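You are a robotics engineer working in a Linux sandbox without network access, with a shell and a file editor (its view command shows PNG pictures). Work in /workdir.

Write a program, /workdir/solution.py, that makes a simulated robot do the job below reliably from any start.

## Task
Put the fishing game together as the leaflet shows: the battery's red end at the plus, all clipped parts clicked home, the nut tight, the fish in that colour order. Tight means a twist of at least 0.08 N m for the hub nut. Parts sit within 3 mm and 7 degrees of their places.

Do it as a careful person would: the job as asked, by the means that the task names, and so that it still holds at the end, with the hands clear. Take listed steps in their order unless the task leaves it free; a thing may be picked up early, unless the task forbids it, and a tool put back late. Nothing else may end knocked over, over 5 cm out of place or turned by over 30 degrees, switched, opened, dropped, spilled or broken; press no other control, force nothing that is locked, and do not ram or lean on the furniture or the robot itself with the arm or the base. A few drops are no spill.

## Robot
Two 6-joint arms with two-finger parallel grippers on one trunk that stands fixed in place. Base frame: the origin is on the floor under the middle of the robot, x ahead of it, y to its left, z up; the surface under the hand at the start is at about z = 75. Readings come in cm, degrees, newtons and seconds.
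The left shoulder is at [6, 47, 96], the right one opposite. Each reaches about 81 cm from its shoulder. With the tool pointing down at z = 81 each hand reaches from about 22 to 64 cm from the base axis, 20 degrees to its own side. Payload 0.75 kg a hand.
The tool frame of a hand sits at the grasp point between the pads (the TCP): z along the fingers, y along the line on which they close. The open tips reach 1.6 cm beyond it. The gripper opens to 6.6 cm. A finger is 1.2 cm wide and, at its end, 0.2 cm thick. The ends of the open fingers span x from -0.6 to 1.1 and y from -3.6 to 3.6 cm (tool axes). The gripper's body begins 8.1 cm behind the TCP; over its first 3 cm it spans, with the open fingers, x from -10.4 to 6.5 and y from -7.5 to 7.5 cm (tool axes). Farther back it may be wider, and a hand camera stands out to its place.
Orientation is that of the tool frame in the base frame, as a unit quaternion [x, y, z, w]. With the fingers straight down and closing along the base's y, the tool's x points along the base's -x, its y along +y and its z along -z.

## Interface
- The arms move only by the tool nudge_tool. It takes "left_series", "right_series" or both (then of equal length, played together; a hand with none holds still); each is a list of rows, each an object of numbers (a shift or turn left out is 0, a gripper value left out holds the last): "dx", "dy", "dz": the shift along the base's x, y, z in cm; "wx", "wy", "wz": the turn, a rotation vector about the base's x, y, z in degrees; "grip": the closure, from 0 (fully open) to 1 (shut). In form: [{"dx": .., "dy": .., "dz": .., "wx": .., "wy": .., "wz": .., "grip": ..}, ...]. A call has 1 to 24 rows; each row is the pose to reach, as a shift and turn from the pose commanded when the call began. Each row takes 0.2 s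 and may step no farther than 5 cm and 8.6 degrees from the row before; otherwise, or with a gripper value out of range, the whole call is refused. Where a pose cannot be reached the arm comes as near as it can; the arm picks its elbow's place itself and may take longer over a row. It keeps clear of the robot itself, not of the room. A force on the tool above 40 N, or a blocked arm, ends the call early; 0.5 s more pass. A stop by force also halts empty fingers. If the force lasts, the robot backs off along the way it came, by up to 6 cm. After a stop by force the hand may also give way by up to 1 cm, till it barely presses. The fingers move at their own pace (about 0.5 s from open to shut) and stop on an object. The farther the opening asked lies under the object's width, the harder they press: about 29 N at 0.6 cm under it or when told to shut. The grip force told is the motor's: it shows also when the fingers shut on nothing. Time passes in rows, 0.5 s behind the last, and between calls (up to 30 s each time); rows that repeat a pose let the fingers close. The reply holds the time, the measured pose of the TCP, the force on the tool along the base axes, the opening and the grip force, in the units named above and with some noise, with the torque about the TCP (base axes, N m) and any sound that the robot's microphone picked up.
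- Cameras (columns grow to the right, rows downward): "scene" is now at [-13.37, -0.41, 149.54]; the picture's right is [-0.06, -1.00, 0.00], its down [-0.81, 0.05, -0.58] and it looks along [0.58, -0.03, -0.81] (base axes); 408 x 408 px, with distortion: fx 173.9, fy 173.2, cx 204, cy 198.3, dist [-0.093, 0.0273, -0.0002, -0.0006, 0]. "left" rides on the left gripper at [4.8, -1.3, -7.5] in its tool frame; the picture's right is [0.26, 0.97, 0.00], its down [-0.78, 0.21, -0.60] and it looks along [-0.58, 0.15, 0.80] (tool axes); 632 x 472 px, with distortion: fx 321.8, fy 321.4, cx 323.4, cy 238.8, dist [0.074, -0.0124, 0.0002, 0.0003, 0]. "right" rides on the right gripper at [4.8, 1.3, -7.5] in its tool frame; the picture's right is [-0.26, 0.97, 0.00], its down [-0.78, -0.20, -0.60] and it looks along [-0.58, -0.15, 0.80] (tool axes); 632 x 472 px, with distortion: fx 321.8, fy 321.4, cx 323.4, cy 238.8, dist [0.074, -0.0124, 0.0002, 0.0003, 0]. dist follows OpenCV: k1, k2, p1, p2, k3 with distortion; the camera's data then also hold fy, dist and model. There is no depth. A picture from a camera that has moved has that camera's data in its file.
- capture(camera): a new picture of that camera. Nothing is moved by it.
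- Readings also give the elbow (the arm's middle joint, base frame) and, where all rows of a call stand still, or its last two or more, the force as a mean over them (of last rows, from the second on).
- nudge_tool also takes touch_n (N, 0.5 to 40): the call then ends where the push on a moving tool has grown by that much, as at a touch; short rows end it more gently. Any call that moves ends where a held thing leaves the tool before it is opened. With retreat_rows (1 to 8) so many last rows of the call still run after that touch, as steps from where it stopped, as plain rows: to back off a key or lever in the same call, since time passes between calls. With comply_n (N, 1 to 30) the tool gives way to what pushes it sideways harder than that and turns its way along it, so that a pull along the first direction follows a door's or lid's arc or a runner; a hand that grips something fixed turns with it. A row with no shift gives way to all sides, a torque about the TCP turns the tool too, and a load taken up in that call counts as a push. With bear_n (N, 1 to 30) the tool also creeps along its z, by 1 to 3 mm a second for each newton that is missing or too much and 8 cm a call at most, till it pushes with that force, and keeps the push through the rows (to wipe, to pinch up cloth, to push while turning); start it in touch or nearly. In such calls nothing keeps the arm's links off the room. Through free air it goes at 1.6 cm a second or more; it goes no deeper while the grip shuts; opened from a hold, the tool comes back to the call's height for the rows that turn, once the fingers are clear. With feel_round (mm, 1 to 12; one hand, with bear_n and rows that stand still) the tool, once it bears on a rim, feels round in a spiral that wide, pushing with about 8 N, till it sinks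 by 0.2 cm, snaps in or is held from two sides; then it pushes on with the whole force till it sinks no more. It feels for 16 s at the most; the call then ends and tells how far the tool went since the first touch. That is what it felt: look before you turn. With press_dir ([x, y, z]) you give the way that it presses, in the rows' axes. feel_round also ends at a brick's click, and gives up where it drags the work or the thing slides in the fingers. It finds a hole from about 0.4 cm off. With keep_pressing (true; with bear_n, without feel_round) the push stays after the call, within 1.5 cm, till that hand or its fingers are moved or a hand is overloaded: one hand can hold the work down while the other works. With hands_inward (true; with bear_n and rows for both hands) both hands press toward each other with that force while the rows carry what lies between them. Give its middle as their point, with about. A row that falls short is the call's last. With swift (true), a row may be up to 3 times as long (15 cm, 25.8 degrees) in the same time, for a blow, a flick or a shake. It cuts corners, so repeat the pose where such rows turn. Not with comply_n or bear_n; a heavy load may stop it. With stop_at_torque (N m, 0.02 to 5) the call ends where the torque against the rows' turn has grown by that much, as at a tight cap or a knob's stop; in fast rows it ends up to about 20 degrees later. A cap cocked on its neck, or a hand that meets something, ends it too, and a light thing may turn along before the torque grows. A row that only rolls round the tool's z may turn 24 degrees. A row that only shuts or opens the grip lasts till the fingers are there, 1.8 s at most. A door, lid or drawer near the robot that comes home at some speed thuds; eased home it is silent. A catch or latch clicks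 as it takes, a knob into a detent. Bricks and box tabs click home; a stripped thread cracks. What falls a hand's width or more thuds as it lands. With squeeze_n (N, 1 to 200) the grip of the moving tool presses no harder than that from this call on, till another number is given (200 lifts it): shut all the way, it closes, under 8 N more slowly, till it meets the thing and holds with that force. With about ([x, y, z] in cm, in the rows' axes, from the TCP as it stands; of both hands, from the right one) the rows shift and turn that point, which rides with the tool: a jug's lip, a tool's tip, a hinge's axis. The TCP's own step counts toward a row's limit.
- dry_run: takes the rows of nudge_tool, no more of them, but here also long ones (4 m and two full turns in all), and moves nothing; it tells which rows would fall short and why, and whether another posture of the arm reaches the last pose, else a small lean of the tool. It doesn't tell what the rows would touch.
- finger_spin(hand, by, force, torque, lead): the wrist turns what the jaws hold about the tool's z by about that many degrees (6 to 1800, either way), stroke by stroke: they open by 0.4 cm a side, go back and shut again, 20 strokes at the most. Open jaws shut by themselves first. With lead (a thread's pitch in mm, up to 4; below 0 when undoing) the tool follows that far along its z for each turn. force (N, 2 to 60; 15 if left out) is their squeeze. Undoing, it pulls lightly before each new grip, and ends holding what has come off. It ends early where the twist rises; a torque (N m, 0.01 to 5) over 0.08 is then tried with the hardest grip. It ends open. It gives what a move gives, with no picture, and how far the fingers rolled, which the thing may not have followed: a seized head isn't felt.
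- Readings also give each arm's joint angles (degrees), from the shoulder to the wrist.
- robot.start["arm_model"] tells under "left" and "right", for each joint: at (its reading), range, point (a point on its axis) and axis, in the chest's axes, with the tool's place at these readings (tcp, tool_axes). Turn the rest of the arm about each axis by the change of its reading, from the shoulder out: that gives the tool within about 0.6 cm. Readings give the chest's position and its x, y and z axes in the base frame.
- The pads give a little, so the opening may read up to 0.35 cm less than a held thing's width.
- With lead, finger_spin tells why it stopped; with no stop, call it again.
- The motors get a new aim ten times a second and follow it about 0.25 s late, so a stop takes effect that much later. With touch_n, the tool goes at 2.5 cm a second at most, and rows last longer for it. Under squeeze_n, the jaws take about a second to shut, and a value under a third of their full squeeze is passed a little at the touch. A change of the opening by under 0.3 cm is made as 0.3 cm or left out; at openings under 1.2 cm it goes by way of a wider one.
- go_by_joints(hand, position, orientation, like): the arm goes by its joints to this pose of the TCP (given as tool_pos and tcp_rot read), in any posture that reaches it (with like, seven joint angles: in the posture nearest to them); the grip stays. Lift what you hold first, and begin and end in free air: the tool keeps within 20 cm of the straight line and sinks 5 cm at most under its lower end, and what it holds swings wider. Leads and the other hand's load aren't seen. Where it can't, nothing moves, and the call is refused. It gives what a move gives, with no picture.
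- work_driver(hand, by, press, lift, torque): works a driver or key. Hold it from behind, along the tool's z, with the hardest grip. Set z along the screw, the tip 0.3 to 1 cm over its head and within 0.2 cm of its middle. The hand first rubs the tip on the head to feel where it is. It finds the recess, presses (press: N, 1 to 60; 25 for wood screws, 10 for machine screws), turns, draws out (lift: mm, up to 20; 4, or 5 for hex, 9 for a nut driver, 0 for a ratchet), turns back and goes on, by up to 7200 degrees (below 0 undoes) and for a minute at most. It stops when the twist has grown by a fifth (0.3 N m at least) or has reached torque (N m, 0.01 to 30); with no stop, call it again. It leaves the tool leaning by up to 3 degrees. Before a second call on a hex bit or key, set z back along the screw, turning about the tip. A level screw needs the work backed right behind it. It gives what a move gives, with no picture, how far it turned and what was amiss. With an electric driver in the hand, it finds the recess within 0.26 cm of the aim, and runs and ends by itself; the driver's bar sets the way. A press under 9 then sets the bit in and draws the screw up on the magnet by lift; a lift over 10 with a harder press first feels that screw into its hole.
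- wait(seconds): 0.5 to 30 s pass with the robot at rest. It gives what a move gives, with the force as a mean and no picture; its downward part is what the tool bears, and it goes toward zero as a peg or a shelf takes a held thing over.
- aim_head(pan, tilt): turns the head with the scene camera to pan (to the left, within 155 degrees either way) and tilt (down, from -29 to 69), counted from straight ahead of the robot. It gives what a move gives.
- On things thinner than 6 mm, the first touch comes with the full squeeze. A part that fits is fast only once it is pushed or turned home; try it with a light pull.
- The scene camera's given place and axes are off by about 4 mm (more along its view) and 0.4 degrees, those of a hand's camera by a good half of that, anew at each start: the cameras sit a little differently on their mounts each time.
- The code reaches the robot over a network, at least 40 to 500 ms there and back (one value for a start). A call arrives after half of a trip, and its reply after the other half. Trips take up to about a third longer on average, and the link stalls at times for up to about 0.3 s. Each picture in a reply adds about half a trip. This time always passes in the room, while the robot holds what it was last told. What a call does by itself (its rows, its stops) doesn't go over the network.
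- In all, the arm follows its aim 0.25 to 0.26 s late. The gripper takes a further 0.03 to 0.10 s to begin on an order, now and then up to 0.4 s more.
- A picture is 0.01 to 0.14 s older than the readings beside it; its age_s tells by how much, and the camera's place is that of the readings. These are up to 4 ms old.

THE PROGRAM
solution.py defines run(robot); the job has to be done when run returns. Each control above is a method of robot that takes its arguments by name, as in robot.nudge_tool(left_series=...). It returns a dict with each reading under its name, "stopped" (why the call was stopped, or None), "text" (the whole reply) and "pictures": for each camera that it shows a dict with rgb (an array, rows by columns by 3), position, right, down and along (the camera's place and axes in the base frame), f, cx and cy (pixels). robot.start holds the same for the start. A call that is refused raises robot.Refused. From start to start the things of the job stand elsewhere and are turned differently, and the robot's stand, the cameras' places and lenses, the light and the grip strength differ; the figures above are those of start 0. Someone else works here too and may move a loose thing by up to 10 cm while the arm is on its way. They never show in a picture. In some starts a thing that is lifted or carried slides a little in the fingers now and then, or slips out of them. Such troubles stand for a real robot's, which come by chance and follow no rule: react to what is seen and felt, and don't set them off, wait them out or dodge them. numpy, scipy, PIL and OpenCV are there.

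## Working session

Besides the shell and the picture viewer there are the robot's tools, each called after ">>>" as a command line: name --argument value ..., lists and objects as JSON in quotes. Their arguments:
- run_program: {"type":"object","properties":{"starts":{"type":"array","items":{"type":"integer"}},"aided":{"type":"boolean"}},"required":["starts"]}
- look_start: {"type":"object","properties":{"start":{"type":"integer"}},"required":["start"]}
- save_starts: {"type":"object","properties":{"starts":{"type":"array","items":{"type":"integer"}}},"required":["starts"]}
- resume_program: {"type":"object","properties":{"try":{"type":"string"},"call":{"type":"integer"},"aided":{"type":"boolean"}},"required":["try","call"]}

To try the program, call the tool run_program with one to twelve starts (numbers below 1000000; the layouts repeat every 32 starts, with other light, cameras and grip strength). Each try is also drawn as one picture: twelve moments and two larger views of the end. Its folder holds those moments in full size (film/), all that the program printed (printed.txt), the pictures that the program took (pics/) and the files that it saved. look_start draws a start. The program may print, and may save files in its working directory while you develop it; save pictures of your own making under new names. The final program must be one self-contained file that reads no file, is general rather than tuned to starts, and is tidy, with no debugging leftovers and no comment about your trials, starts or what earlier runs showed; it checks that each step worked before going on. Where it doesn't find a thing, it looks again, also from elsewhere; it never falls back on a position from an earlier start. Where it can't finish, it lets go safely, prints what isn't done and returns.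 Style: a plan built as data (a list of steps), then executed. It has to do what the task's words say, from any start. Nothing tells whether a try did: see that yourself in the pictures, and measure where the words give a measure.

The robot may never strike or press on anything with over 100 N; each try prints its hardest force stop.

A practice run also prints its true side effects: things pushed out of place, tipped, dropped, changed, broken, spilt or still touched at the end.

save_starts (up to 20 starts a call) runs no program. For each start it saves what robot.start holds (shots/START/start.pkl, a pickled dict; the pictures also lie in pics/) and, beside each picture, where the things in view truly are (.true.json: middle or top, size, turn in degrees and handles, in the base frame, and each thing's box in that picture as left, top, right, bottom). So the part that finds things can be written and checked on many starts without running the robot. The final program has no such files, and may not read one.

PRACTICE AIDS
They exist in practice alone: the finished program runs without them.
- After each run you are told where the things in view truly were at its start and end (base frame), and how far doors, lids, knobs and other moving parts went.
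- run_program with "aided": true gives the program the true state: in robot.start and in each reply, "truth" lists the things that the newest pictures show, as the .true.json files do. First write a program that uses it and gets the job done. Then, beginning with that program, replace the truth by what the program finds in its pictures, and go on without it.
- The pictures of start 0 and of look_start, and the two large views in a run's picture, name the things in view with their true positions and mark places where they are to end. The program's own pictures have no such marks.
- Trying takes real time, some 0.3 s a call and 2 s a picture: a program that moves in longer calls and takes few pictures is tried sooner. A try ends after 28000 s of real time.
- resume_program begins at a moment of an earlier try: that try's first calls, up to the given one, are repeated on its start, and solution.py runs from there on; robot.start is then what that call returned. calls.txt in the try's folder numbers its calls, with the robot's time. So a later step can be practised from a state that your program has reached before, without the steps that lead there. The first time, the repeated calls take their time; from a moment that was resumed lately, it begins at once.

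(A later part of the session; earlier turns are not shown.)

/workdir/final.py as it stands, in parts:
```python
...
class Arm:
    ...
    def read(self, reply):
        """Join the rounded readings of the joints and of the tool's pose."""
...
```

View /workdir/v/ends.png

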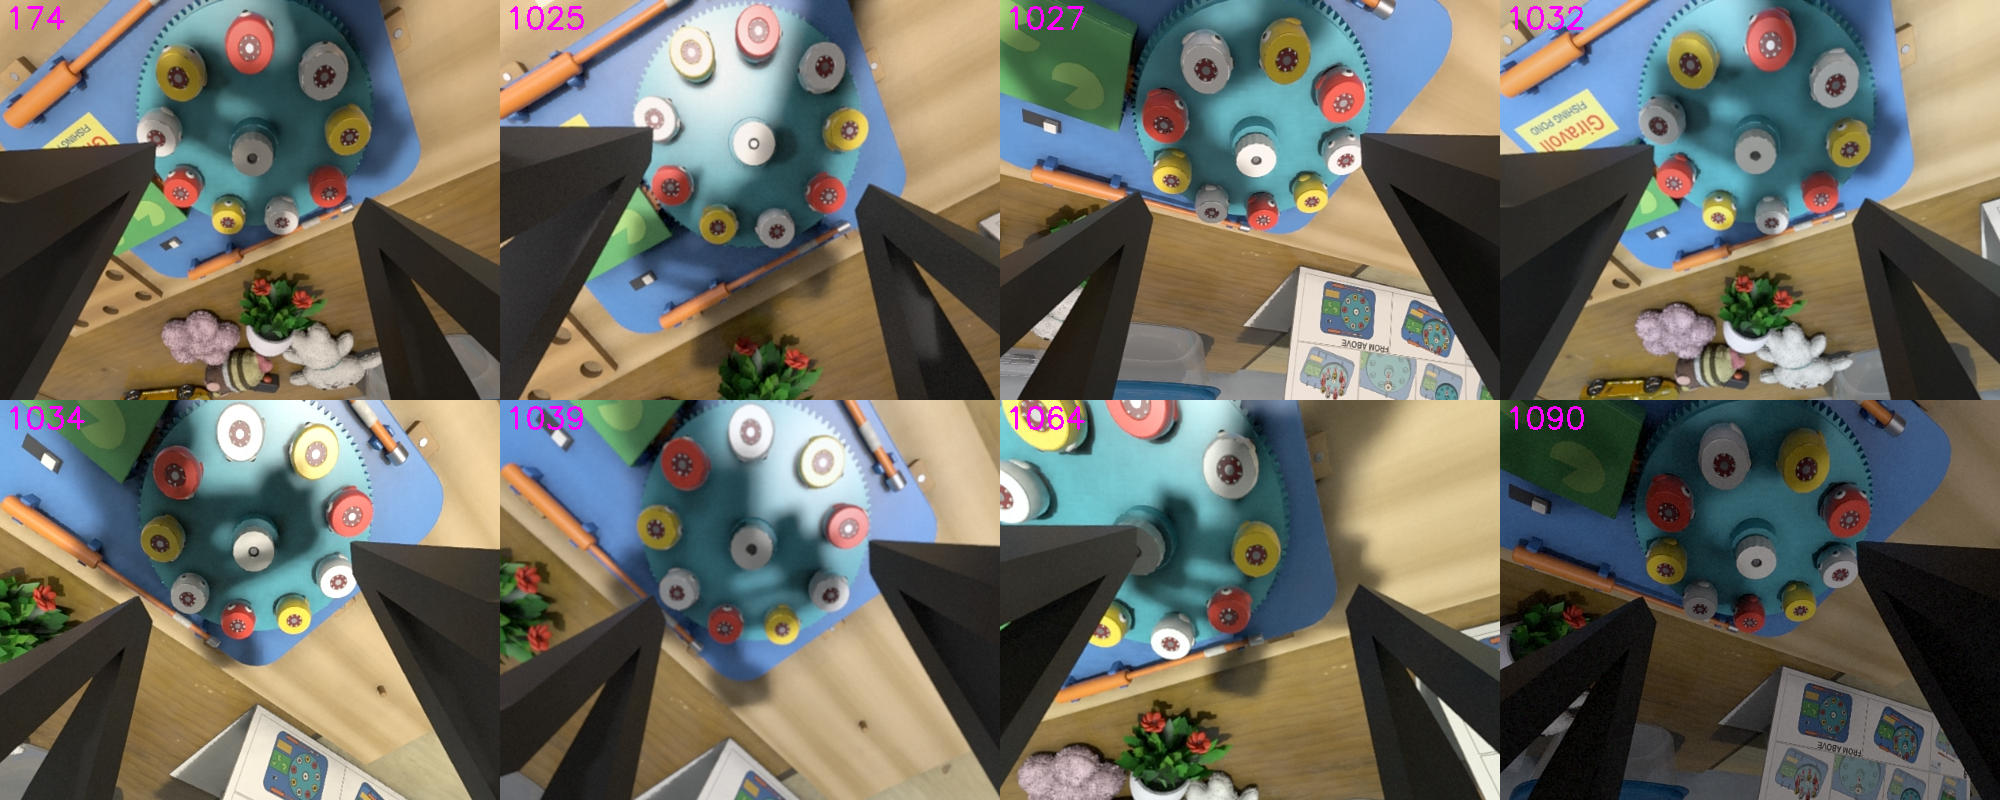

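```bash
cd /workdir && cmp solution.py final_v4.py && cmp solution.py final.py && wc -l solution.py && python3 -c "import ast;ast.parse(open('solution.py').read())" && sed -n 1,140p solution.py
```

```text
2018 solution.py
"""Put the fishing game together with two soft arms.

The hand cameras find the parts by fitting their shapes to the pictures, and tune each arm's errors on the game's base.
PLAN, at the end of this file, lists the steps; each is checked, and tried again if it went wrong.
Lengths are in cm, angles in radians unless said otherwise, and poses are 4 x 4 matrices.
"""
import itertools
from collections import Counter, namedtuple
from functools import cached_property, lru_cache

import cv2
import numpy as np
from scipy.ndimage import gaussian_filter, maximum_filter
from scipy.optimize import least_squares
from scipy.spatial import ConvexHull
from scipy.spatial.transform import Rotation

cv2.setNumThreads(1)
DEG = np.pi / 180
X, Y, Z = np.eye(3)


class Trouble(Exception):
    """A step did not go as it should."""


class Lost(Trouble):
    """Trying again won't help."""


# ---------------------------------------------------------------- poses

def turn(vector):
    return cv2.Rodrigues(np.asarray(vector, float))[0]


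def turn_vector(rotation):
    return Rotation.from_matrix(rotation).as_rotvec()


def pose(place=(0, 0, 0), rotation=np.eye(3)):
    out = np.zeros(np.shape(rotation)[:-2] + (4, 4))
    out[..., :3, :3], out[..., :3, 3], out[..., 3, 3] = rotation, place, 1
    return out


def inverse(p):
    back = np.swapaxes(p[..., :3, :3], -1, -2)
    return pose(-(back @ p[..., :3, 3:])[..., 0], back)


def twisted(twist):
    return pose(twist[:3], turn(twist[3:]))


def gap(a, b):
    """The shift and the turn that lead from pose b to pose a."""
    twist = turn_vector(a[..., :3, :3] @ np.swapaxes(b[..., :3, :3], -1, -2))
    return np.concatenate([a[..., :3, 3] - b[..., :3, 3], twist], -1)


def shifted(p, shift):
    place = p[..., :3, 3] + shift
    return pose(place, np.broadcast_to(p[..., :3, :3], place.shape + (3,)))


def spun(p, vector, pivot=None):
    """The pose turned about a point, by default its own origin."""
    pivot = p[:3, 3] if pivot is None else pivot
    rotation = turn(vector)
    return pose(pivot + rotation @ (p[:3, 3] - pivot), rotation @ p[:3, :3])


def carry(p, points):
    return points @ np.swapaxes(p[..., :3, :3], -1, -2) + p[..., None, :3, 3]


def norm(v):
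    return np.sqrt((np.asarray(v) ** 2).sum(-1))


def unit(v):
    return v / np.maximum(norm(v), 1e-12)[..., None]


def angle_between(a, b):
    return np.arccos(np.clip((unit(a) * unit(b)).sum(-1), -1, 1))


def swing(a, b):
    """The smallest turn that takes direction a to direction b."""
    axis = np.cross(a, b)
    if norm(axis) < 1e-9:
        axis = np.cross(a, [.6, .8, .01])
    return unit(axis) * angle_between(a, b)


def heading(angle):
    return np.stack([np.cos(angle), np.sin(angle), np.zeros_like(angle)], -1)


# ---------------------------------------------------------------- shapes

class Solid:
    """A convex piece of one paint: its planes, and its edges with the normals on both sides."""

    def __init__(self, points, paint):
        self.paint = paint
        hull = ConvexHull(points)
        self.corners = hull.points[hull.vertices]
        self.planes = np.unique(hull.equations.round(6), axis=0)
        self.centre = (self.corners.min(0) + self.corners.max(0)) / 2
        self.radius = norm(self.corners - self.centre).max()
        face, corner = np.nonzero(hull.neighbors > np.arange(len(hull.neighbors))[:, None])
        normals = np.stack([hull.equations[face, :3], hull.equations[hull.neighbors[face, corner], :3]], 1)
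        ends = hull.points[hull.simplices[face[:, None], (corner[:, None] + [1, 2]) % 3]]
        bent = angle_between(normals[:, 0], normals[:, 1]) > 1e-3
        self.ends, self.normals = ends[bent], normals[bent]


def box(xs, ys, zs, paint):
    return Solid(list(itertools.product(xs, ys, zs)), paint)


def ring_points(profile, sides):
    around = heading(np.arange(sides) * 2 * np.pi / sides)
    return np.concatenate([around * radius + Z * height for height, radius in profile])


def lathe(profile, paint, at=(0, 0, 0), sides=28):
    """A solid of revolution from (height, radius) pairs."""
    return Solid(ring_points(profile, sides) + at, paint)


def disc(radius, height, paint, at=(0, 0, 0)):
    return lathe([(height - .01, radius), (height + .004, radius)], paint, at)


class Shape:
    """Solids that move together, with points along their edges."""
```

>>> run_program --starts '[182,183,184,185,186,187,188,189,190,191,192,193]' --aided false

```text
start 182: the program ran to its end; ended at 1149 s after 674 calls; force stops 0; side effects: none; picture: runs/051_start182/film.png
truly, at the start (base frame, cm): pond turntable middle [45.3, 30.5, 77.8], turned -90.0 degrees; red fish middle [47.9, -19.6, 78.1], turned -90.0 degrees; yellow fish middle [43.5, -14.0, 78.1], turned -90.0 degrees; white fish middle [52.3, -19.6, 78.1], turned -90.0 degrees; red fish middle [43.5, -25.2, 78.1], turned -90.0 degrees; yellow fish middle [47.9, -25.2, 78.1], turned -90.0 degrees; white fish middle [43.5, -19.6, 78.1], turned -90.0 degrees; red fish middle [52.3, -14.0, 78.1], turned -90.0 degrees; yellow fish middle [58.5, -25.3, 76.7], turned 91.0 degrees; white fish middle [47.9, -14.0, 78.1], turned -90.0 degrees; game battery middle [31.3, 30.0, 77.6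], turned -90.0 degrees; geared motor middle [37.7, -14.0, 77.7], turned -90.0 degrees; drive cog middle [39.8, 43.2, 75.6], turned 28.0 degrees; motor housing middle [37.5, -24.0, 77.4], turned -90.0 degrees; hub nut middle [25.0, 22.7, 76.2], turned -89.0 degrees; fishing rod middle [31.3, -20.0, 77.5], turned -90.0 degrees
truly, at the end (base frame, cm): pond turntable middle [41.3, 8.8, 80.0], turned -90.0 degrees; red fish middle [36.1, 11.9, 80.6], turned 178.0 degrees; yellow fish middle [45.2, 4.2, 80.6], turned 157.0 degrees; white fish middle [37.4, 4.1, 80.6], turned 158.0 degrees; red fish middle [41.2, 2.7, 80.6], turned 156.0 degrees; yellow fish middle [35.4, 7.8, 80.6], turned -73.0 degrees; white fish middle [47.3, 7.7, 80.6], turned -21.0 degrees; red fish middle [46.5, 11.7, 80.6], turned -36.0 degrees; yellow fish middle [43.3, 14.5, 80.6], turned -35.0 degrees; white fish middle [39.2, 14.4, 80.6], turned 141.0 degrees; drive cog middle [41.3, -0.4, 79.4], turned -1.0 degrees; motor housing middle [41.3, -3.8, 79.4], turned -90.0 degrees; hub nut middle [41.3, 8.8, 82.1], turned 68.0 degrees; fishing rod middle [32.1, 4.0, 79.6], turned -90.0 degrees; fishing rod middle [50.5, 4.0, 79.6], turned -90.0 degrees
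The fishing game is put together.

start 183: the program ran to its end; ended at 1216 s after 751 calls; force stops 0; side effects: none; picture: runs/051_start183/film.png
truly, at the start (base frame, cm): pond turntable middle [50.3, 20.5, 77.8], turned -90.0 degrees; red fish middle [52.9, -29.6, 78.1], turned -90.0 degrees; yellow fish middle [48.5, -24.0, 78.1], turned -90.0 degrees; white fish middle [68.0, -32.2, 76.3], turned 78.0 degrees; red fish middle [50.1, -39.5, 78.1], turned 118.0 degrees; yellow fish middle [52.9, -35.2, 78.1], turned -90.0 degrees; white fish middle [41.4, -27.0, 78.1], turned 179.0 degrees; red fish middle [57.3, -24.0, 78.1], turned -90.0 degrees; yellow fish middle [57.3, -35.2, 78.1], turned -90.0 degrees; white fish middle [52.9, -24.0, 78.1], turned -90.0 degrees; game battery middle [36.3, 20.0, 77.6], turned -90.0 degrees; geared motor middle [28.6, -8.9, 76.1], turned 149.0 degrees; drive cog middle [38.3, 28.8, 77.0], turned -1.0 degrees; motor housing middle [42.5, -34.0, 77.4], turned -90.0 degrees; hub nut middle [38.7, 16.3, 77.1], turned 7.0 degrees; fishing rod middle [36.3, -30.0, 77.5], turned -90.0 degrees
truly, at the end (base frame, cm): pond turntable middle [46.3, -1.2, 80.0], turned -90.0 degrees; red fish middle [41.1, 1.8, 80.6], turned -94.0 degrees; yellow fish middle [50.1, -5.7, 80.6], turned 6.0 degrees; white fish middle [42.4, -5.7, 80.6], turned -84.0 degrees; red fish middle [46.4, -7.1, 80.6], turned -64.0 degrees; yellow fish middle [40.4, -2.3, 80.6], turned 167.0 degrees; white fish middle [52.3, -2.2, 80.6], turned 114.0 degrees; red fish middle [51.5, 1.8, 80.6], turned -143.0 degrees; yellow fish middle [48.3, 4.5, 80.6], turned 37.0 degrees; white fish middle [44.3, 4.4, 80.6], turned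 -89.0 degrees; geared motor middle [46.3, -11.8, 78.4], turned -90.0 degrees; drive cog middle [46.3, -10.4, 79.4], turned -23.0 degrees; motor housing middle [46.3, -13.8, 79.4], turned -90.0 degrees; hub nut middle [46.3, -1.2, 82.1], turned 8.0 degrees; fishing rod middle [37.1, -6.0, 79.6], turned -90.0 degrees; fishing rod middle [55.5, -6.0, 79.6], turned -90.0 degrees
the left arm stopped in row 1 (left hand): the held thing left the tool; the commanded pose is now the measured one; trying again
The fishing game is put together.

start 184: the program ran to its end; ended at 1168 s after 664 calls; force stops 0; side effects: none; picture: runs/051_start184/film.png
truly, at the start (base frame, cm): pond turntable middle [45.3, 20.5, 77.8], turned -90.0 degrees; red fish middle [47.9, -29.6, 78.1], turned -90.0 degrees; yellow fish middle [43.5, -24.0, 78.1], turned -90.0 degrees; white fish middle [52.3, -29.6, 78.1], turned -90.0 degrees; red fish middle [43.5, -35.2, 78.1], turned -90.0 degrees; yellow fish middle [47.9, -35.2, 78.1], turned -90.0 degrees; white fish middle [43.5, -29.6, 78.1], turned -90.0 degrees; red fish middle [52.3, -24.0, 78.1], turned -90.0 degrees; yellow fish middle [53.4, -37.8, 78.1], turned 36.0 degrees; white fish middle [47.9, -24.0, 78.1], turned -90.0 degrees; game battery middle [31.3, 20.0, 77.6], turned -90.0 degrees; geared motor middle [37.7, -24.0, 77.7], turned -90.0 degrees; drive cog middle [29.2, 31.3, 76.2], turned -53.0 degrees; motor housing middle [37.5, -34.0, 77.4], turned -90.0 degrees; hub nut middle [25.1, 12.5, 76.3], turned -154.0 degrees; fishing rod middle [31.3, -30.0, 77.5], turned -90.0 degrees
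truly, at the end (base frame, cm): pond turntable middle [41.3, -1.1, 80.0], turned -90.0 degrees; red fish middle [46.4, 1.8, 80.6], turned -86.0 degrees; yellow fish middle [45.0, -5.8, 80.6], turned 19.0 degrees; white fish middle [37.4, -5.6, 80.6], turned -115.0 degrees; red fish middle [36.1, 2.0, 80.6], turned 71.0 degrees; yellow fish middle [43.3, 4.4, 80.6], turned -168.0 degrees; white fish middle [47.2, -2.1, 80.6], turned -72.0 degrees; red fish middle [41.2, -7.1, 80.6], turned -34.0 degrees; yellow fish middle [35.3, -2.3, 80.6], turned -77.0 degrees; white fish middle [39.3, 4.5, 80.6], turned -165.0 degrees; motor housing middle [41.3, -13.7, 79.4], turned -90.0 degrees; hub nut middle [41.3, -1.2, 82.1], turned -137.0 degrees; fishing rod middle [50.5, -6.0, 79.6], turned -90.0 degrees; fishing rod middle [32.1, -6.0, 79.6], turned -90.0 degrees
The fishing game is put together.

start 185: the program ran to its end; ended at 1382 s after 718 calls; force stops 0; side effects: none; picture: runs/051_start185/film.png
truly, at the start (base frame, cm): pond turntable middle [50.3, 25.5, 77.8], turned -90.0 degrees; red fish middle [52.9, -24.6, 78.1], turned -90.0 degrees; yellow fish middle [41.4, -21.1, 78.1], turned -60.0 degrees; white fish middle [57.3, -24.6, 78.1], turned -90.0 degrees; red fish middle [48.5, -30.2, 78.1], turned -90.0 degrees; yellow fish middle [52.9, -30.2, 78.1], turned -90.0 degrees; white fish middle [48.5, -24.6, 78.1], turned -90.0 degrees; red fish middle [57.3, -19.0, 78.1], turned -90.0 degrees; yellow fish middle [62.4, -31.6, 76.7], turned -6.0 degrees; white fish middle [52.9, -19.0, 78.1], turned -90.0 degrees; game battery middle [36.3, 25.0, 77.6], turned -90.0 degrees; geared motor middle [47.0, -36.8, 76.1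], turned 158.0 degrees; drive cog middle [38.5, 38.2, 75.6], turned -108.0 degrees; motor housing middle [42.5, -29.0, 77.4], turned -90.0 degrees; hub nut middle [30.1, 20.9, 76.3], turned 82.0 degrees; fishing rod middle [36.3, -25.0, 77.5], turned -90.0 degrees
truly, at the end (base frame, cm): pond turntable middle [46.4, 3.9, 80.0], turned -91.0 degrees; red fish middle [51.6, 6.8, 80.6], turned 58.0 degrees; yellow fish middle [50.2, -0.8, 80.6], turned 34.0 degrees; white fish middle [42.5, -0.7, 80.6], turned 71.0 degrees; red fish middle [46.3, -2.1, 80.6], turned -77.0 degrees; yellow fish middle [48.5, 9.5, 80.6], turned 153.0 degrees; white fish middle [44.5, 9.6, 80.6], turned 41.0 degrees; red fish middle [41.2, 6.9, 80.6], turned -115.0 degrees; yellow fish middle [40.5, 3.0, 80.6], turned 150.0 degrees; white fish middle [52.3, 2.8, 80.6], turned -112.0 degrees; geared motor middle [46.3, -6.8, 78.4], turned -91.0 degrees; drive cog middle [46.3, -5.3, 79.4], turned -44.0 degrees; motor housing middle [46.3, -8.7, 79.4], turned -90.0 degrees; hub nut middle [46.3, 3.8, 82.1], turned -97.0 degrees; fishing rod middle [37.1, -1.0, 79.6], turned -90.0 degrees; fishing rod middle [55.5, -0.9, 79.6], turned -90.0 degrees
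The fishing game is put together.

start 186: the program ran to its end; ended at 1536 s after 728 calls; force stops 0; side effects: none; picture: runs/051_start186/film.png
truly, at the start (base frame, cm): pond turntable middle [60.3, 15.5, 77.8], turned -90.0 degrees; red fish middle [62.9, -34.6, 78.1], turned -90.0 degrees; yellow fish middle [58.5, -29.0, 78.1], turned -90.0 degrees; white fish middle [67.3, -34.6, 78.1], turned -90.0 degrees; red fish middle [58.5, -40.2, 78.1], turned -90.0 degrees; yellow fish middle [62.9, -40.2, 78.1], turned -90.0 degrees; white fish middle [58.5, -34.6, 78.1], turned -90.0 degrees; red fish middle [67.3, -29.0, 78.1], turned -90.0 degrees; yellow fish middle [69.7, -43.0, 78.1], turned 62.0 degrees; white fish middle [62.9, -29.0, 78.1], turned -90.0 degrees; game battery middle [46.3, 15.0, 77.6], turned -90.0 degrees; geared motor middle [52.4, -32.1, 77.5], turned 154.0 degrees; drive cog middle [46.3, 26.4, 76.2], turned 125.0 degrees; motor housing middle [53.9, -47.5, 76.9], turned 5.0 degrees; hub nut middle [39.5, 10.5, 76.3], turned -90.0 degrees; fishing rod middle [46.3, -35.0, 77.5], turned -90.0 degrees
truly, at the end (base frame, cm): pond turntable middle [56.3, -6.2, 80.0], turned -90.0 degrees; red fish middle [61.5, -3.1, 80.6], turned -6.0 degrees; yellow fish middle [58.3, -0.6, 80.6], turned 28.0 degrees; white fish middle [52.5, -10.8, 80.6], turned 175.0 degrees; red fish middle [56.4, -12.2, 80.6], turned 40.0 degrees; yellow fish middle [60.2, -10.8, 80.6], turned -149.0 degrees; white fish middle [62.2, -7.1, 80.6], turned -150.0 degrees; red fish middle [51.0, -3.2, 80.6], turned -116.0 degrees; yellow fish middle [50.4, -7.3, 80.6], turned 47.0 degrees; white fish middle [54.2, -0.7, 80.6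], turned -14.0 degrees; drive cog middle [56.3, -15.4, 79.4], turned -77.0 degrees; motor housing middle [56.3, -18.8, 79.4], turned -90.0 degrees; hub nut middle [56.2, -6.2, 82.1], turned -19.0 degrees; fishing rod middle [65.5, -11.0, 79.6], turned -90.0 degrees; fishing rod middle [47.1, -11.1, 79.6], turned -90.0 degrees
The fishing game is put together.

start 187: the program ran to its end; ended at 1151 s after 621 calls; force stops 0; side effects: none; picture: runs/051_start187/film.png
truly, at the start (base frame, cm): pond turntable middle [45.3, 25.5, 77.8], turned -90.0 degrees; red fish middle [47.9, -24.6, 78.1], turned -90.0 degrees; yellow fish middle [43.5, -19.0, 78.1], turned -90.0 degrees; white fish middle [60.1, -24.6, 76.7], turned 55.0 degrees; red fish middle [45.7, -34.1, 78.1], turned 87.0 degrees; yellow fish middle [47.9, -30.2, 78.1], turned -90.0 degrees; white fish middle [43.5, -24.6, 78.1], turned -90.0 degrees; red fish middle [52.3, -19.0, 78.1], turned -90.0 degrees; yellow fish middle [64.0, -32.6, 76.2], turned -76.0 degrees; white fish middle [47.9, -19.0, 78.1], turned -90.0 degrees; game battery middle [31.3, 25.0, 77.6], turned -90.0 degrees; geared motor middle [37.7, -19.0, 77.7], turned -90.0 degrees; drive cog middle [32.0, 33.8, 77.0], turned 60.0 degrees; motor housing middle [37.5, -29.0, 77.4], turned -90.0 degrees; hub nut middle [27.8, 15.6, 77.1], turned -19.0 degrees; fishing rod middle [31.3, -25.0, 77.5], turned -90.0 degrees
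truly, at the end (base frame, cm): pond turntable middle [41.3, 3.8, 80.0], turned -89.0 degrees; red fish middle [36.1, 6.8, 80.6], turned -44.0 degrees; yellow fish middle [45.2, -0.7, 80.6], turned -166.0 degrees; white fish middle [37.5, -0.8, 80.6], turned 73.0 degrees; red fish middle [41.4, -2.2, 80.6], turned 60.0 degrees; yellow fish middle [43.3, 9.5, 80.6], turned -157.0 degrees; white fish middle [47.2, 2.8, 80.6], turned -129.0 degrees; red fish middle [46.4, 6.9, 80.6], turned -107.0 degrees; yellow fish middle [35.4, 2.7, 80.6], turned 85.0 degrees; white fish middle [39.2, 9.5, 80.6], turned -36.0 degrees; geared motor middle [41.3, -6.8, 78.4], turned -90.0 degrees; drive cog middle [41.3, -5.3, 79.4], turned 97.0 degrees; motor housing middle [41.3, -8.8, 79.4], turned -90.0 degrees; hub nut middle [41.3, 3.8, 82.1], turned 132.0 degrees; fishing rod middle [50.5, -1.0, 79.6], turned -90.0 degrees; fishing rod middle [32.1, -1.0, 79.6], turned -90.0 degrees
The fishing game is put together.

start 188: the program ran to its end; ended at 1289 s after 727 calls; force stops 0; side effects: none; picture: runs/051_start188/film.png
truly, at the start (base frame, cm): pond turntable middle [60.3, 15.5, 77.8], turned -90.0 degrees; red fish middle [62.9, -34.6, 78.1], turned -90.0 degrees; yellow fish middle [58.5, -29.0, 78.1], turned -90.0 degrees; white fish middle [67.3, -34.6, 78.1], turned -90.0 degrees; red fish middle [58.5, -40.2, 78.1], turned -90.0 degrees; yellow fish middle [63.0, -44.4, 78.1], turned 91.0 degrees; white fish middle [58.5, -34.6, 78.1], turned -90.0 degrees; red fish middle [67.3, -29.0, 78.1], turned -90.0 degrees; yellow fish middle [67.3, -40.2, 78.1], turned -90.0 degrees; white fish middle [62.9, -29.0, 78.1], turned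 -90.0 degrees; game battery middle [46.3, 15.0, 77.6], turned -90.0 degrees; geared motor middle [50.5, -31.4, 77.5], turned 18.0 degrees; motor housing middle [52.5, -39.0, 77.4], turned -90.0 degrees; hub nut middle [40.0, 4.1, 76.1], turned -153.0 degrees; fishing rod middle [46.3, -35.0, 77.5], turned -90.0 degrees; fishing rod middle [42.7, -35.0, 77.5], turned -90.0 degrees
truly, at the end (base frame, cm): pond turntable middle [56.2, -6.3, 80.0], turned -89.0 degrees; red fish middle [61.4, -3.2, 80.6], turned -4.0 degrees; yellow fish middle [58.3, -0.6, 80.6], turned 23.0 degrees; white fish middle [52.4, -11.0, 80.6], turned -132.0 degrees; red fish middle [56.3, -12.3, 80.6], turned -15.0 degrees; yellow fish middle [60.2, -10.8, 80.6], turned 37.0 degrees; white fish middle [62.1, -7.2, 80.6], turned -165.0 degrees; red fish middle [51.0, -3.3, 80.6], turned -122.0 degrees; yellow fish middle [50.4, -7.4, 80.6], turned -90.0 degrees; white fish middle [54.2, -0.6, 80.6], turned -10.0 degrees; drive cog middle [56.3, -15.4, 79.4], turned 105.0 degrees; motor housing middle [56.3, -18.8, 79.4], turned -90.0 degrees; hub nut middle [56.2, -6.2, 82.1], turned 42.0 degrees; fishing rod middle [65.5, -11.0, 79.6], turned -90.0 degrees; fishing rod middle [47.1, -11.1, 79.6], turned -90.0 degrees
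The fishing game is put together.

start 189: the program ran to its end; ended at 1631 s after 883 calls; force stops 0; side effects: none; picture: runs/051_start189/film.png
truly, at the start (base frame, cm): pond turntable middle [55.3, 30.5, 77.8], turned -90.0 degrees; red fish middle [57.9, -19.6, 78.1], turned -90.0 degrees; yellow fish middle [48.3, -12.8, 78.1], turned -51.0 degrees; white fish middle [69.5, -19.1, 76.7], turned 176.0 degrees; red fish middle [53.5, -25.2, 78.1], turned -90.0 degrees; yellow fish middle [57.9, -25.2, 78.1], turned -90.0 degrees; white fish middle [53.5, -19.6, 78.1], turned -90.0 degrees; red fish middle [62.3, -14.0, 78.1], turned -90.0 degrees; yellow fish middle [68.2, -29.0, 76.7], turned -15.0 degrees; white fish middle [57.9, -14.0, 78.1], turned -90.0 degrees; game battery middle [41.3, 30.0, 77.6], turned -90.0 degrees; geared motor middle [37.8, -2.3, 77.5], turned 70.0 degrees; drive cog middle [48.6, 43.6, 75.6], turned -114.0 degrees; motor housing middle [47.5, -24.0, 77.4], turned -90.0 degrees; hub nut middle [37.4, 16.6, 77.1], turned -31.0 degrees; fishing rod middle [41.3, -20.0, 77.5], turned -90.0 degrees
truly, at the end (base frame, cm): pond turntable middle [51.3, 8.8, 80.0], turned -90.0 degrees; red fish middle [56.5, 11.7, 80.6], turned -164.0 degrees; yellow fish middle [53.3, 14.4, 80.6], turned 160.0 degrees; white fish middle [47.4, 4.3, 80.6], turned -55.0 degrees; red fish middle [51.3, 2.9, 80.6], turned -125.0 degrees; yellow fish middle [55.1, 4.3, 80.6], turned 47.0 degrees; white fish middle [57.3, 7.8, 80.6], turned 144.0 degrees; red fish middle [46.2, 11.8, 80.6], turned -108.0 degrees; yellow fish middle [45.4, 7.8, 80.6], turned 26.0 degrees; white fish middle [49.3, 14.4, 80.6],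 turned -131.0 degrees; geared motor middle [51.3, -1.8, 78.4], turned -90.0 degrees; drive cog middle [51.3, -0.3, 79.4], turned -121.0 degrees; motor housing middle [51.3, -3.8, 79.4], turned -90.0 degrees; hub nut middle [51.3, 8.8, 82.1], turned 90.0 degrees; fishing rod middle [42.1, 4.0, 79.6], turned -90.0 degrees; fishing rod middle [60.5, 4.0, 79.6], turned -90.0 degrees
the left arm stopped in row 14 (left hand): the held thing left the tool; the commanded pose is now the measured one; trying again
the cog is not where it should be; trying again
the cog is not where it should be; trying again
The fishing game is put together.

start 190: the program ran to its end; ended at 1337 s after 796 calls; force stops 0; side effects: none; picture: runs/051_start190/film.png
truly, at the start (base frame, cm): pond turntable middle [55.3, 20.5, 77.8], turned -90.0 degrees; red fish middle [57.9, -29.6, 78.1], turned -90.0 degrees; yellow fish middle [53.5, -24.0, 78.1], turned -90.0 degrees; white fish middle [62.3, -29.6, 78.1], turned -90.0 degrees; red fish middle [53.5, -35.2, 78.1], turned -90.0 degrees; yellow fish middle [57.9, -35.2, 78.1], turned -90.0 degrees; white fish middle [53.5, -29.6, 78.1], turned -90.0 degrees; red fish middle [62.3, -24.0, 78.1], turned -90.0 degrees; yellow fish middle [66.3, -35.2, 76.7], turned 95.0 degrees; white fish middle [57.9, -24.0, 78.1], turned -90.0 degrees; game battery middle [41.3, 20.0, 77.6], turned -90.0 degrees; geared motor middle [56.0, -44.5, 76.3], turned -161.0 degrees; drive cog middle [42.8, 31.4, 76.2], turned -167.0 degrees; motor housing middle [47.5, -34.0, 77.4], turned -90.0 degrees; hub nut middle [41.3, 13.5, 77.1], turned -90.0 degrees; fishing rod middle [41.3, -30.0, 77.5], turned -90.0 degrees
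truly, at the end (base frame, cm): pond turntable middle [51.3, -1.2, 80.0], turned -90.0 degrees; red fish middle [51.3, -7.3, 80.6], turned 140.0 degrees; yellow fish middle [53.4, 4.5, 80.6], turned -159.0 degrees; white fish middle [47.4, -5.8, 80.6], turned 123.0 degrees; red fish middle [56.4, 1.7, 80.6], turned -107.0 degrees; yellow fish middle [55.2, -5.9, 80.6], turned -160.0 degrees; white fish middle [57.1, -2.3, 80.6], turned -162.0 degrees; red fish middle [46.0, 1.8, 80.6], turned -164.0 degrees; yellow fish middle [45.4, -2.3, 80.6], turned 67.0 degrees; white fish middle [49.3, 4.4, 80.6], turned -140.0 degrees; motor housing middle [51.3, -13.8, 79.4], turned -90.0 degrees; hub nut middle [51.3, -1.2, 82.1], turned -97.0 degrees; fishing rod middle [42.1, -6.1, 79.6], turned -90.0 degrees; fishing rod middle [60.5, -6.0, 79.6], turned -90.0 degrees
truly, parts that move: rear wheels turns from 0 (shut) to 360 (open) degrees: 0 at the start, 0 to 0 on the way, 0 at the end; drive stick turns from 0 (shut) to 25 (open) degrees: -0 at the start, -0 to -0 on the way, -0 at the end
the right arm stopped in row 10 (right hand): the held thing left the tool; the commanded pose is now the measured one; trying again
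The fishing game is put together.

start 191: the program ran to its end; ended at 1156 s after 704 calls; force stops 0; side effects: none; picture: runs/051_start191/film.png
truly, at the start (base frame, cm): pond turntable middle [50.3, 25.5, 77.8], turned -90.0 degrees; red fish middle [52.9, -24.6, 78.1], turned -90.0 degrees; yellow fish middle [48.5, -19.0, 78.1], turned -90.0 degrees; white fish middle [61.0, -25.5, 76.7], turned 17.0 degrees; red fish middle [48.5, -30.2, 78.1], turned -90.0 degrees; yellow fish middle [52.9, -30.2, 78.1], turned -90.0 degrees; white fish middle [48.5, -24.6, 78.1], turned -90.0 degrees; red fish middle [61.1, -19.3, 76.7], turned -79.0 degrees; yellow fish middle [62.3, -34.0, 76.7], turned -19.0 degrees; white fish middle [52.9, -19.0, 78.1], turned -90.0 degrees; game battery middle [36.3, 25.0, 77.6], turned -90.0 degrees; geared motor middle [44.5, -18.8, 77.5], turned 95.0 degrees; drive cog middle [32.2, 36.3, 76.2], turned -166.0 degrees; motor housing middle [42.5, -29.0, 77.4], turned -90.0 degrees; hub nut middle [33.1, 12.7, 77.1], turned 97.0 degrees; fishing rod middle [36.3, -25.0, 77.5], turned -90.0 degrees
truly, at the end (base frame, cm): pond turntable middle [46.3, 3.7, 80.0], turned -91.0 degrees; red fish middle [46.3, -2.3, 80.6], turned -127.0 degrees; yellow fish middle [48.4, 9.4, 80.6], turned -169.0 degrees; white fish middle [42.4, -0.8, 80.6], turned -26.0 degrees; red fish middle [51.5, 6.8, 80.6], turned 120.0 degrees; yellow fish middle [50.1, -0.9, 80.6], turned -151.0 degrees; white fish middle [44.3, 9.5, 80.6], turned 177.0 degrees; red fish middle [41.2, 6.7, 80.6], turned -39.0 degrees; yellow fish middle [40.3, 2.8, 80.6], turned 2.0 degrees; white fish middle [52.1, 2.7, 80.6], turned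 -156.0 degrees; geared motor middle [46.3, -6.8, 78.4], turned -90.0 degrees; drive cog middle [46.3, -5.4, 79.4], turned 44.0 degrees; motor housing middle [46.3, -8.8, 79.4], turned -90.0 degrees; hub nut middle [46.3, 3.8, 82.1], turned 77.0 degrees; fishing rod middle [37.1, -1.1, 79.6], turned -89.0 degrees; fishing rod middle [55.5, -1.0, 79.6], turned -90.0 degrees
The fishing game is put together.

start 192: the program ran to its end; ended at 1230 s after 664 calls; force stops 0; side effects: none; picture: runs/051_start192/film.png
truly, at the start (base frame, cm): pond turntable middle [45.3, 20.5, 77.8], turned -90.0 degrees; red fish middle [47.9, -29.6, 78.1], turned -90.0 degrees; yellow fish middle [35.1, -23.4, 78.1], turned -68.0 degrees; white fish middle [61.1, -31.3, 76.7], turned -10.0 degrees; red fish middle [43.5, -35.2, 78.1], turned -90.0 degrees; yellow fish middle [47.9, -35.2, 78.1], turned -90.0 degrees; white fish middle [43.5, -29.6, 78.1], turned -90.0 degrees; red fish middle [52.3, -24.0, 78.1], turned -90.0 degrees; yellow fish middle [56.2, -38.1, 76.7], turned 159.0 degrees; white fish middle [47.9, -24.0, 78.1], turned -90.0 degrees; game battery middle [31.3, 20.0, 77.6], turned -90.0 degrees; geared motor middle [49.4, -41.7, 76.7], turned 105.0 degrees; drive cog middle [29.7, 33.1, 75.6], turned 120.0 degrees; motor housing middle [37.5, -34.0, 77.4], turned -90.0 degrees; hub nut middle [24.8, 1.2, 76.3], turned -85.0 degrees; fishing rod middle [31.3, -30.0, 77.5], turned -90.0 degrees
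truly, at the end (base frame, cm): pond turntable middle [41.3, -1.2, 80.0], turned -89.0 degrees; red fish middle [41.4, -7.1, 80.6], turned 175.0 degrees; yellow fish middle [43.3, 4.5, 80.6], turned 162.0 degrees; white fish middle [37.6, -5.8, 80.6], turned 116.0 degrees; red fish middle [36.1, 1.8, 80.6], turned -50.0 degrees; yellow fish middle [45.3, -5.8, 80.6], turned 176.0 degrees; white fish middle [47.3, -2.2, 80.6], turned -108.0 degrees; red fish middle [46.5, 1.9, 80.6], turned 160.0 degrees; yellow fish middle [35.5, -2.2, 80.6], turned 156.0 degrees; white fish middle [39.2, 4.3, 80.6], turned -173.0 degrees; motor housing middle [41.3, -13.8, 79.4], turned -90.0 degrees; hub nut middle [41.3, -1.2, 82.1], turned -20.0 degrees; fishing rod middle [50.5, -6.0, 79.6], turned -90.0 degrees; fishing rod middle [32.1, -6.1, 79.6], turned -90.0 degrees
The fishing game is put together.

start 193: the program ran to its end; ended at 1163 s after 680 calls; force stops 0; side effects: none; picture: runs/051_start193/film.png
truly, at the start (base frame, cm): pond turntable middle [45.3, 35.5, 77.8], turned -90.0 degrees; red fish middle [47.9, -14.6, 78.1], turned -90.0 degrees; yellow fish middle [43.5, -9.0, 78.1], turned -90.0 degrees; white fish middle [52.3, -14.6, 78.1], turned -90.0 degrees; red fish middle [43.3, -23.4, 78.1], turned -83.0 degrees; yellow fish middle [47.9, -20.2, 78.1], turned -90.0 degrees; white fish middle [43.5, -14.6, 78.1], turned -90.0 degrees; red fish middle [52.3, -9.0, 78.1], turned -90.0 degrees; yellow fish middle [52.5, -22.8, 78.1], turned -172.0 degrees; white fish middle [47.9, -9.0, 78.1], turned -90.0 degrees; game battery middle [31.3, 35.0, 77.6], turned -90.0 degrees; geared motor middle [37.7, -9.0, 77.7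], turned -90.0 degrees; drive cog middle [30.2, 38.9, 77.0], turned 46.0 degrees; motor housing middle [37.5, -19.0, 77.4], turned -90.0 degrees; hub nut middle [24.9, 24.3, 76.1], turned 73.0 degrees; fishing rod middle [31.3, -15.0, 77.5], turned -90.0 degrees
truly, at the end (base frame, cm): pond turntable middle [41.3, 13.7, 80.0], turned -90.0 degrees; red fish middle [46.6, 16.7, 80.6], turned 41.0 degrees; yellow fish middle [43.3, 19.4, 80.6], turned -130.0 degrees; white fish middle [37.4, 9.1, 80.6], turned -156.0 degrees; red fish middle [41.3, 7.8, 80.6], turned -112.0 degrees; yellow fish middle [35.4, 12.8, 80.6], turned -126.0 degrees; white fish middle [47.2, 12.6, 80.6], turned -179.0 degrees; red fish middle [36.2, 16.7, 80.6], turned 177.0 degrees; yellow fish middle [45.1, 9.2, 80.6], turned 105.0 degrees; white fish middle [39.3, 19.4, 80.6], turned 152.0 degrees; drive cog middle [41.3, 4.6, 79.4], turned -120.0 degrees; motor housing middle [41.3, 1.2, 79.4], turned -90.0 degrees; hub nut middle [41.3, 13.8, 82.1], turned -104.0 degrees; fishing rod middle [50.5, 9.0, 79.6], turned -90.0 degrees; fishing rod middle [32.1, 9.0, 79.6], turned -90.0 degrees
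the motor is not where it should be; trying again
The fishing game is put together.
```

```bash
cd /workdir && cat endpics.py && python3 endpics.py 051 && ls -la v/ends.png && for s in 183 189 190 193; do echo == $s; grep -n -i "left the tool\|thud\|crack" runs/051_start$s/calls.txt | cut -c1-260 | head; done
```

```text
"""endpics.py PREFIX [k] : the last close-up of each try"""
import sys,glob,cv2,numpy as np,os
ims=[]; k=int(sys.argv[2]) if len(sys.argv)>2 else -2
for d in sorted(glob.glob(f'runs/{sys.argv[1]}_start*'),key=lambda d:int(d.split('start')[1])):
    P=sorted(glob.glob(d+'/pics/*.png'),key=lambda p:int(os.path.basename(p).split('_')[0])); im=cv2.imread(P[k])[:400,70:570].copy()
    im=((im/255.)**.75*255).astype(np.uint8); cv2.putText(im,d.split('start')[1],(5,28),0,1,(255,0,255),2); ims.append(im)
ims+=[ims[0]*0]*(-len(ims)%4)
cv2.imwrite('v/ends.png',np.concatenate([np.concatenate(ims[i:i+4],1) for i in range(0,len(ims),4)]))
-rw-r--r-- 1 agent agent 3851260 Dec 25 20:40 v/ends.png
== 183
== 189
== 190
== 193
```

```bash
cd /workdir && ls runs/051_start189 runs/051_start189/film && head -5 runs/051_start189/calls.txt | cut -c1-300 && cat runs/051_start189/printed.txt
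```

```text
runs/051_start189:
calls.txt
film
film.png
pics
printed.txt
solution.py

runs/051_start189/film:
00_0s.png
01_45s.png
02_100s.png
03_176s.png
04_254s.png
05_353s.png
06_567s.png
07_782s.png
08_965s.png
09_1130s.png
10_1395s.png
11_1631s.png
1 0.9 s go_by_joints
2 1.8 s go_by_joints
3 5.0 s nudge_tool
4 7.3 s nudge_tool
5 7.5 s capture
the left arm stopped in row 14 (left hand): the held thing left the tool; the commanded pose is now the measured one; trying again
the cog is not where it should be; trying again
the cog is not where it should be; trying again
The fishing game is put together.
```

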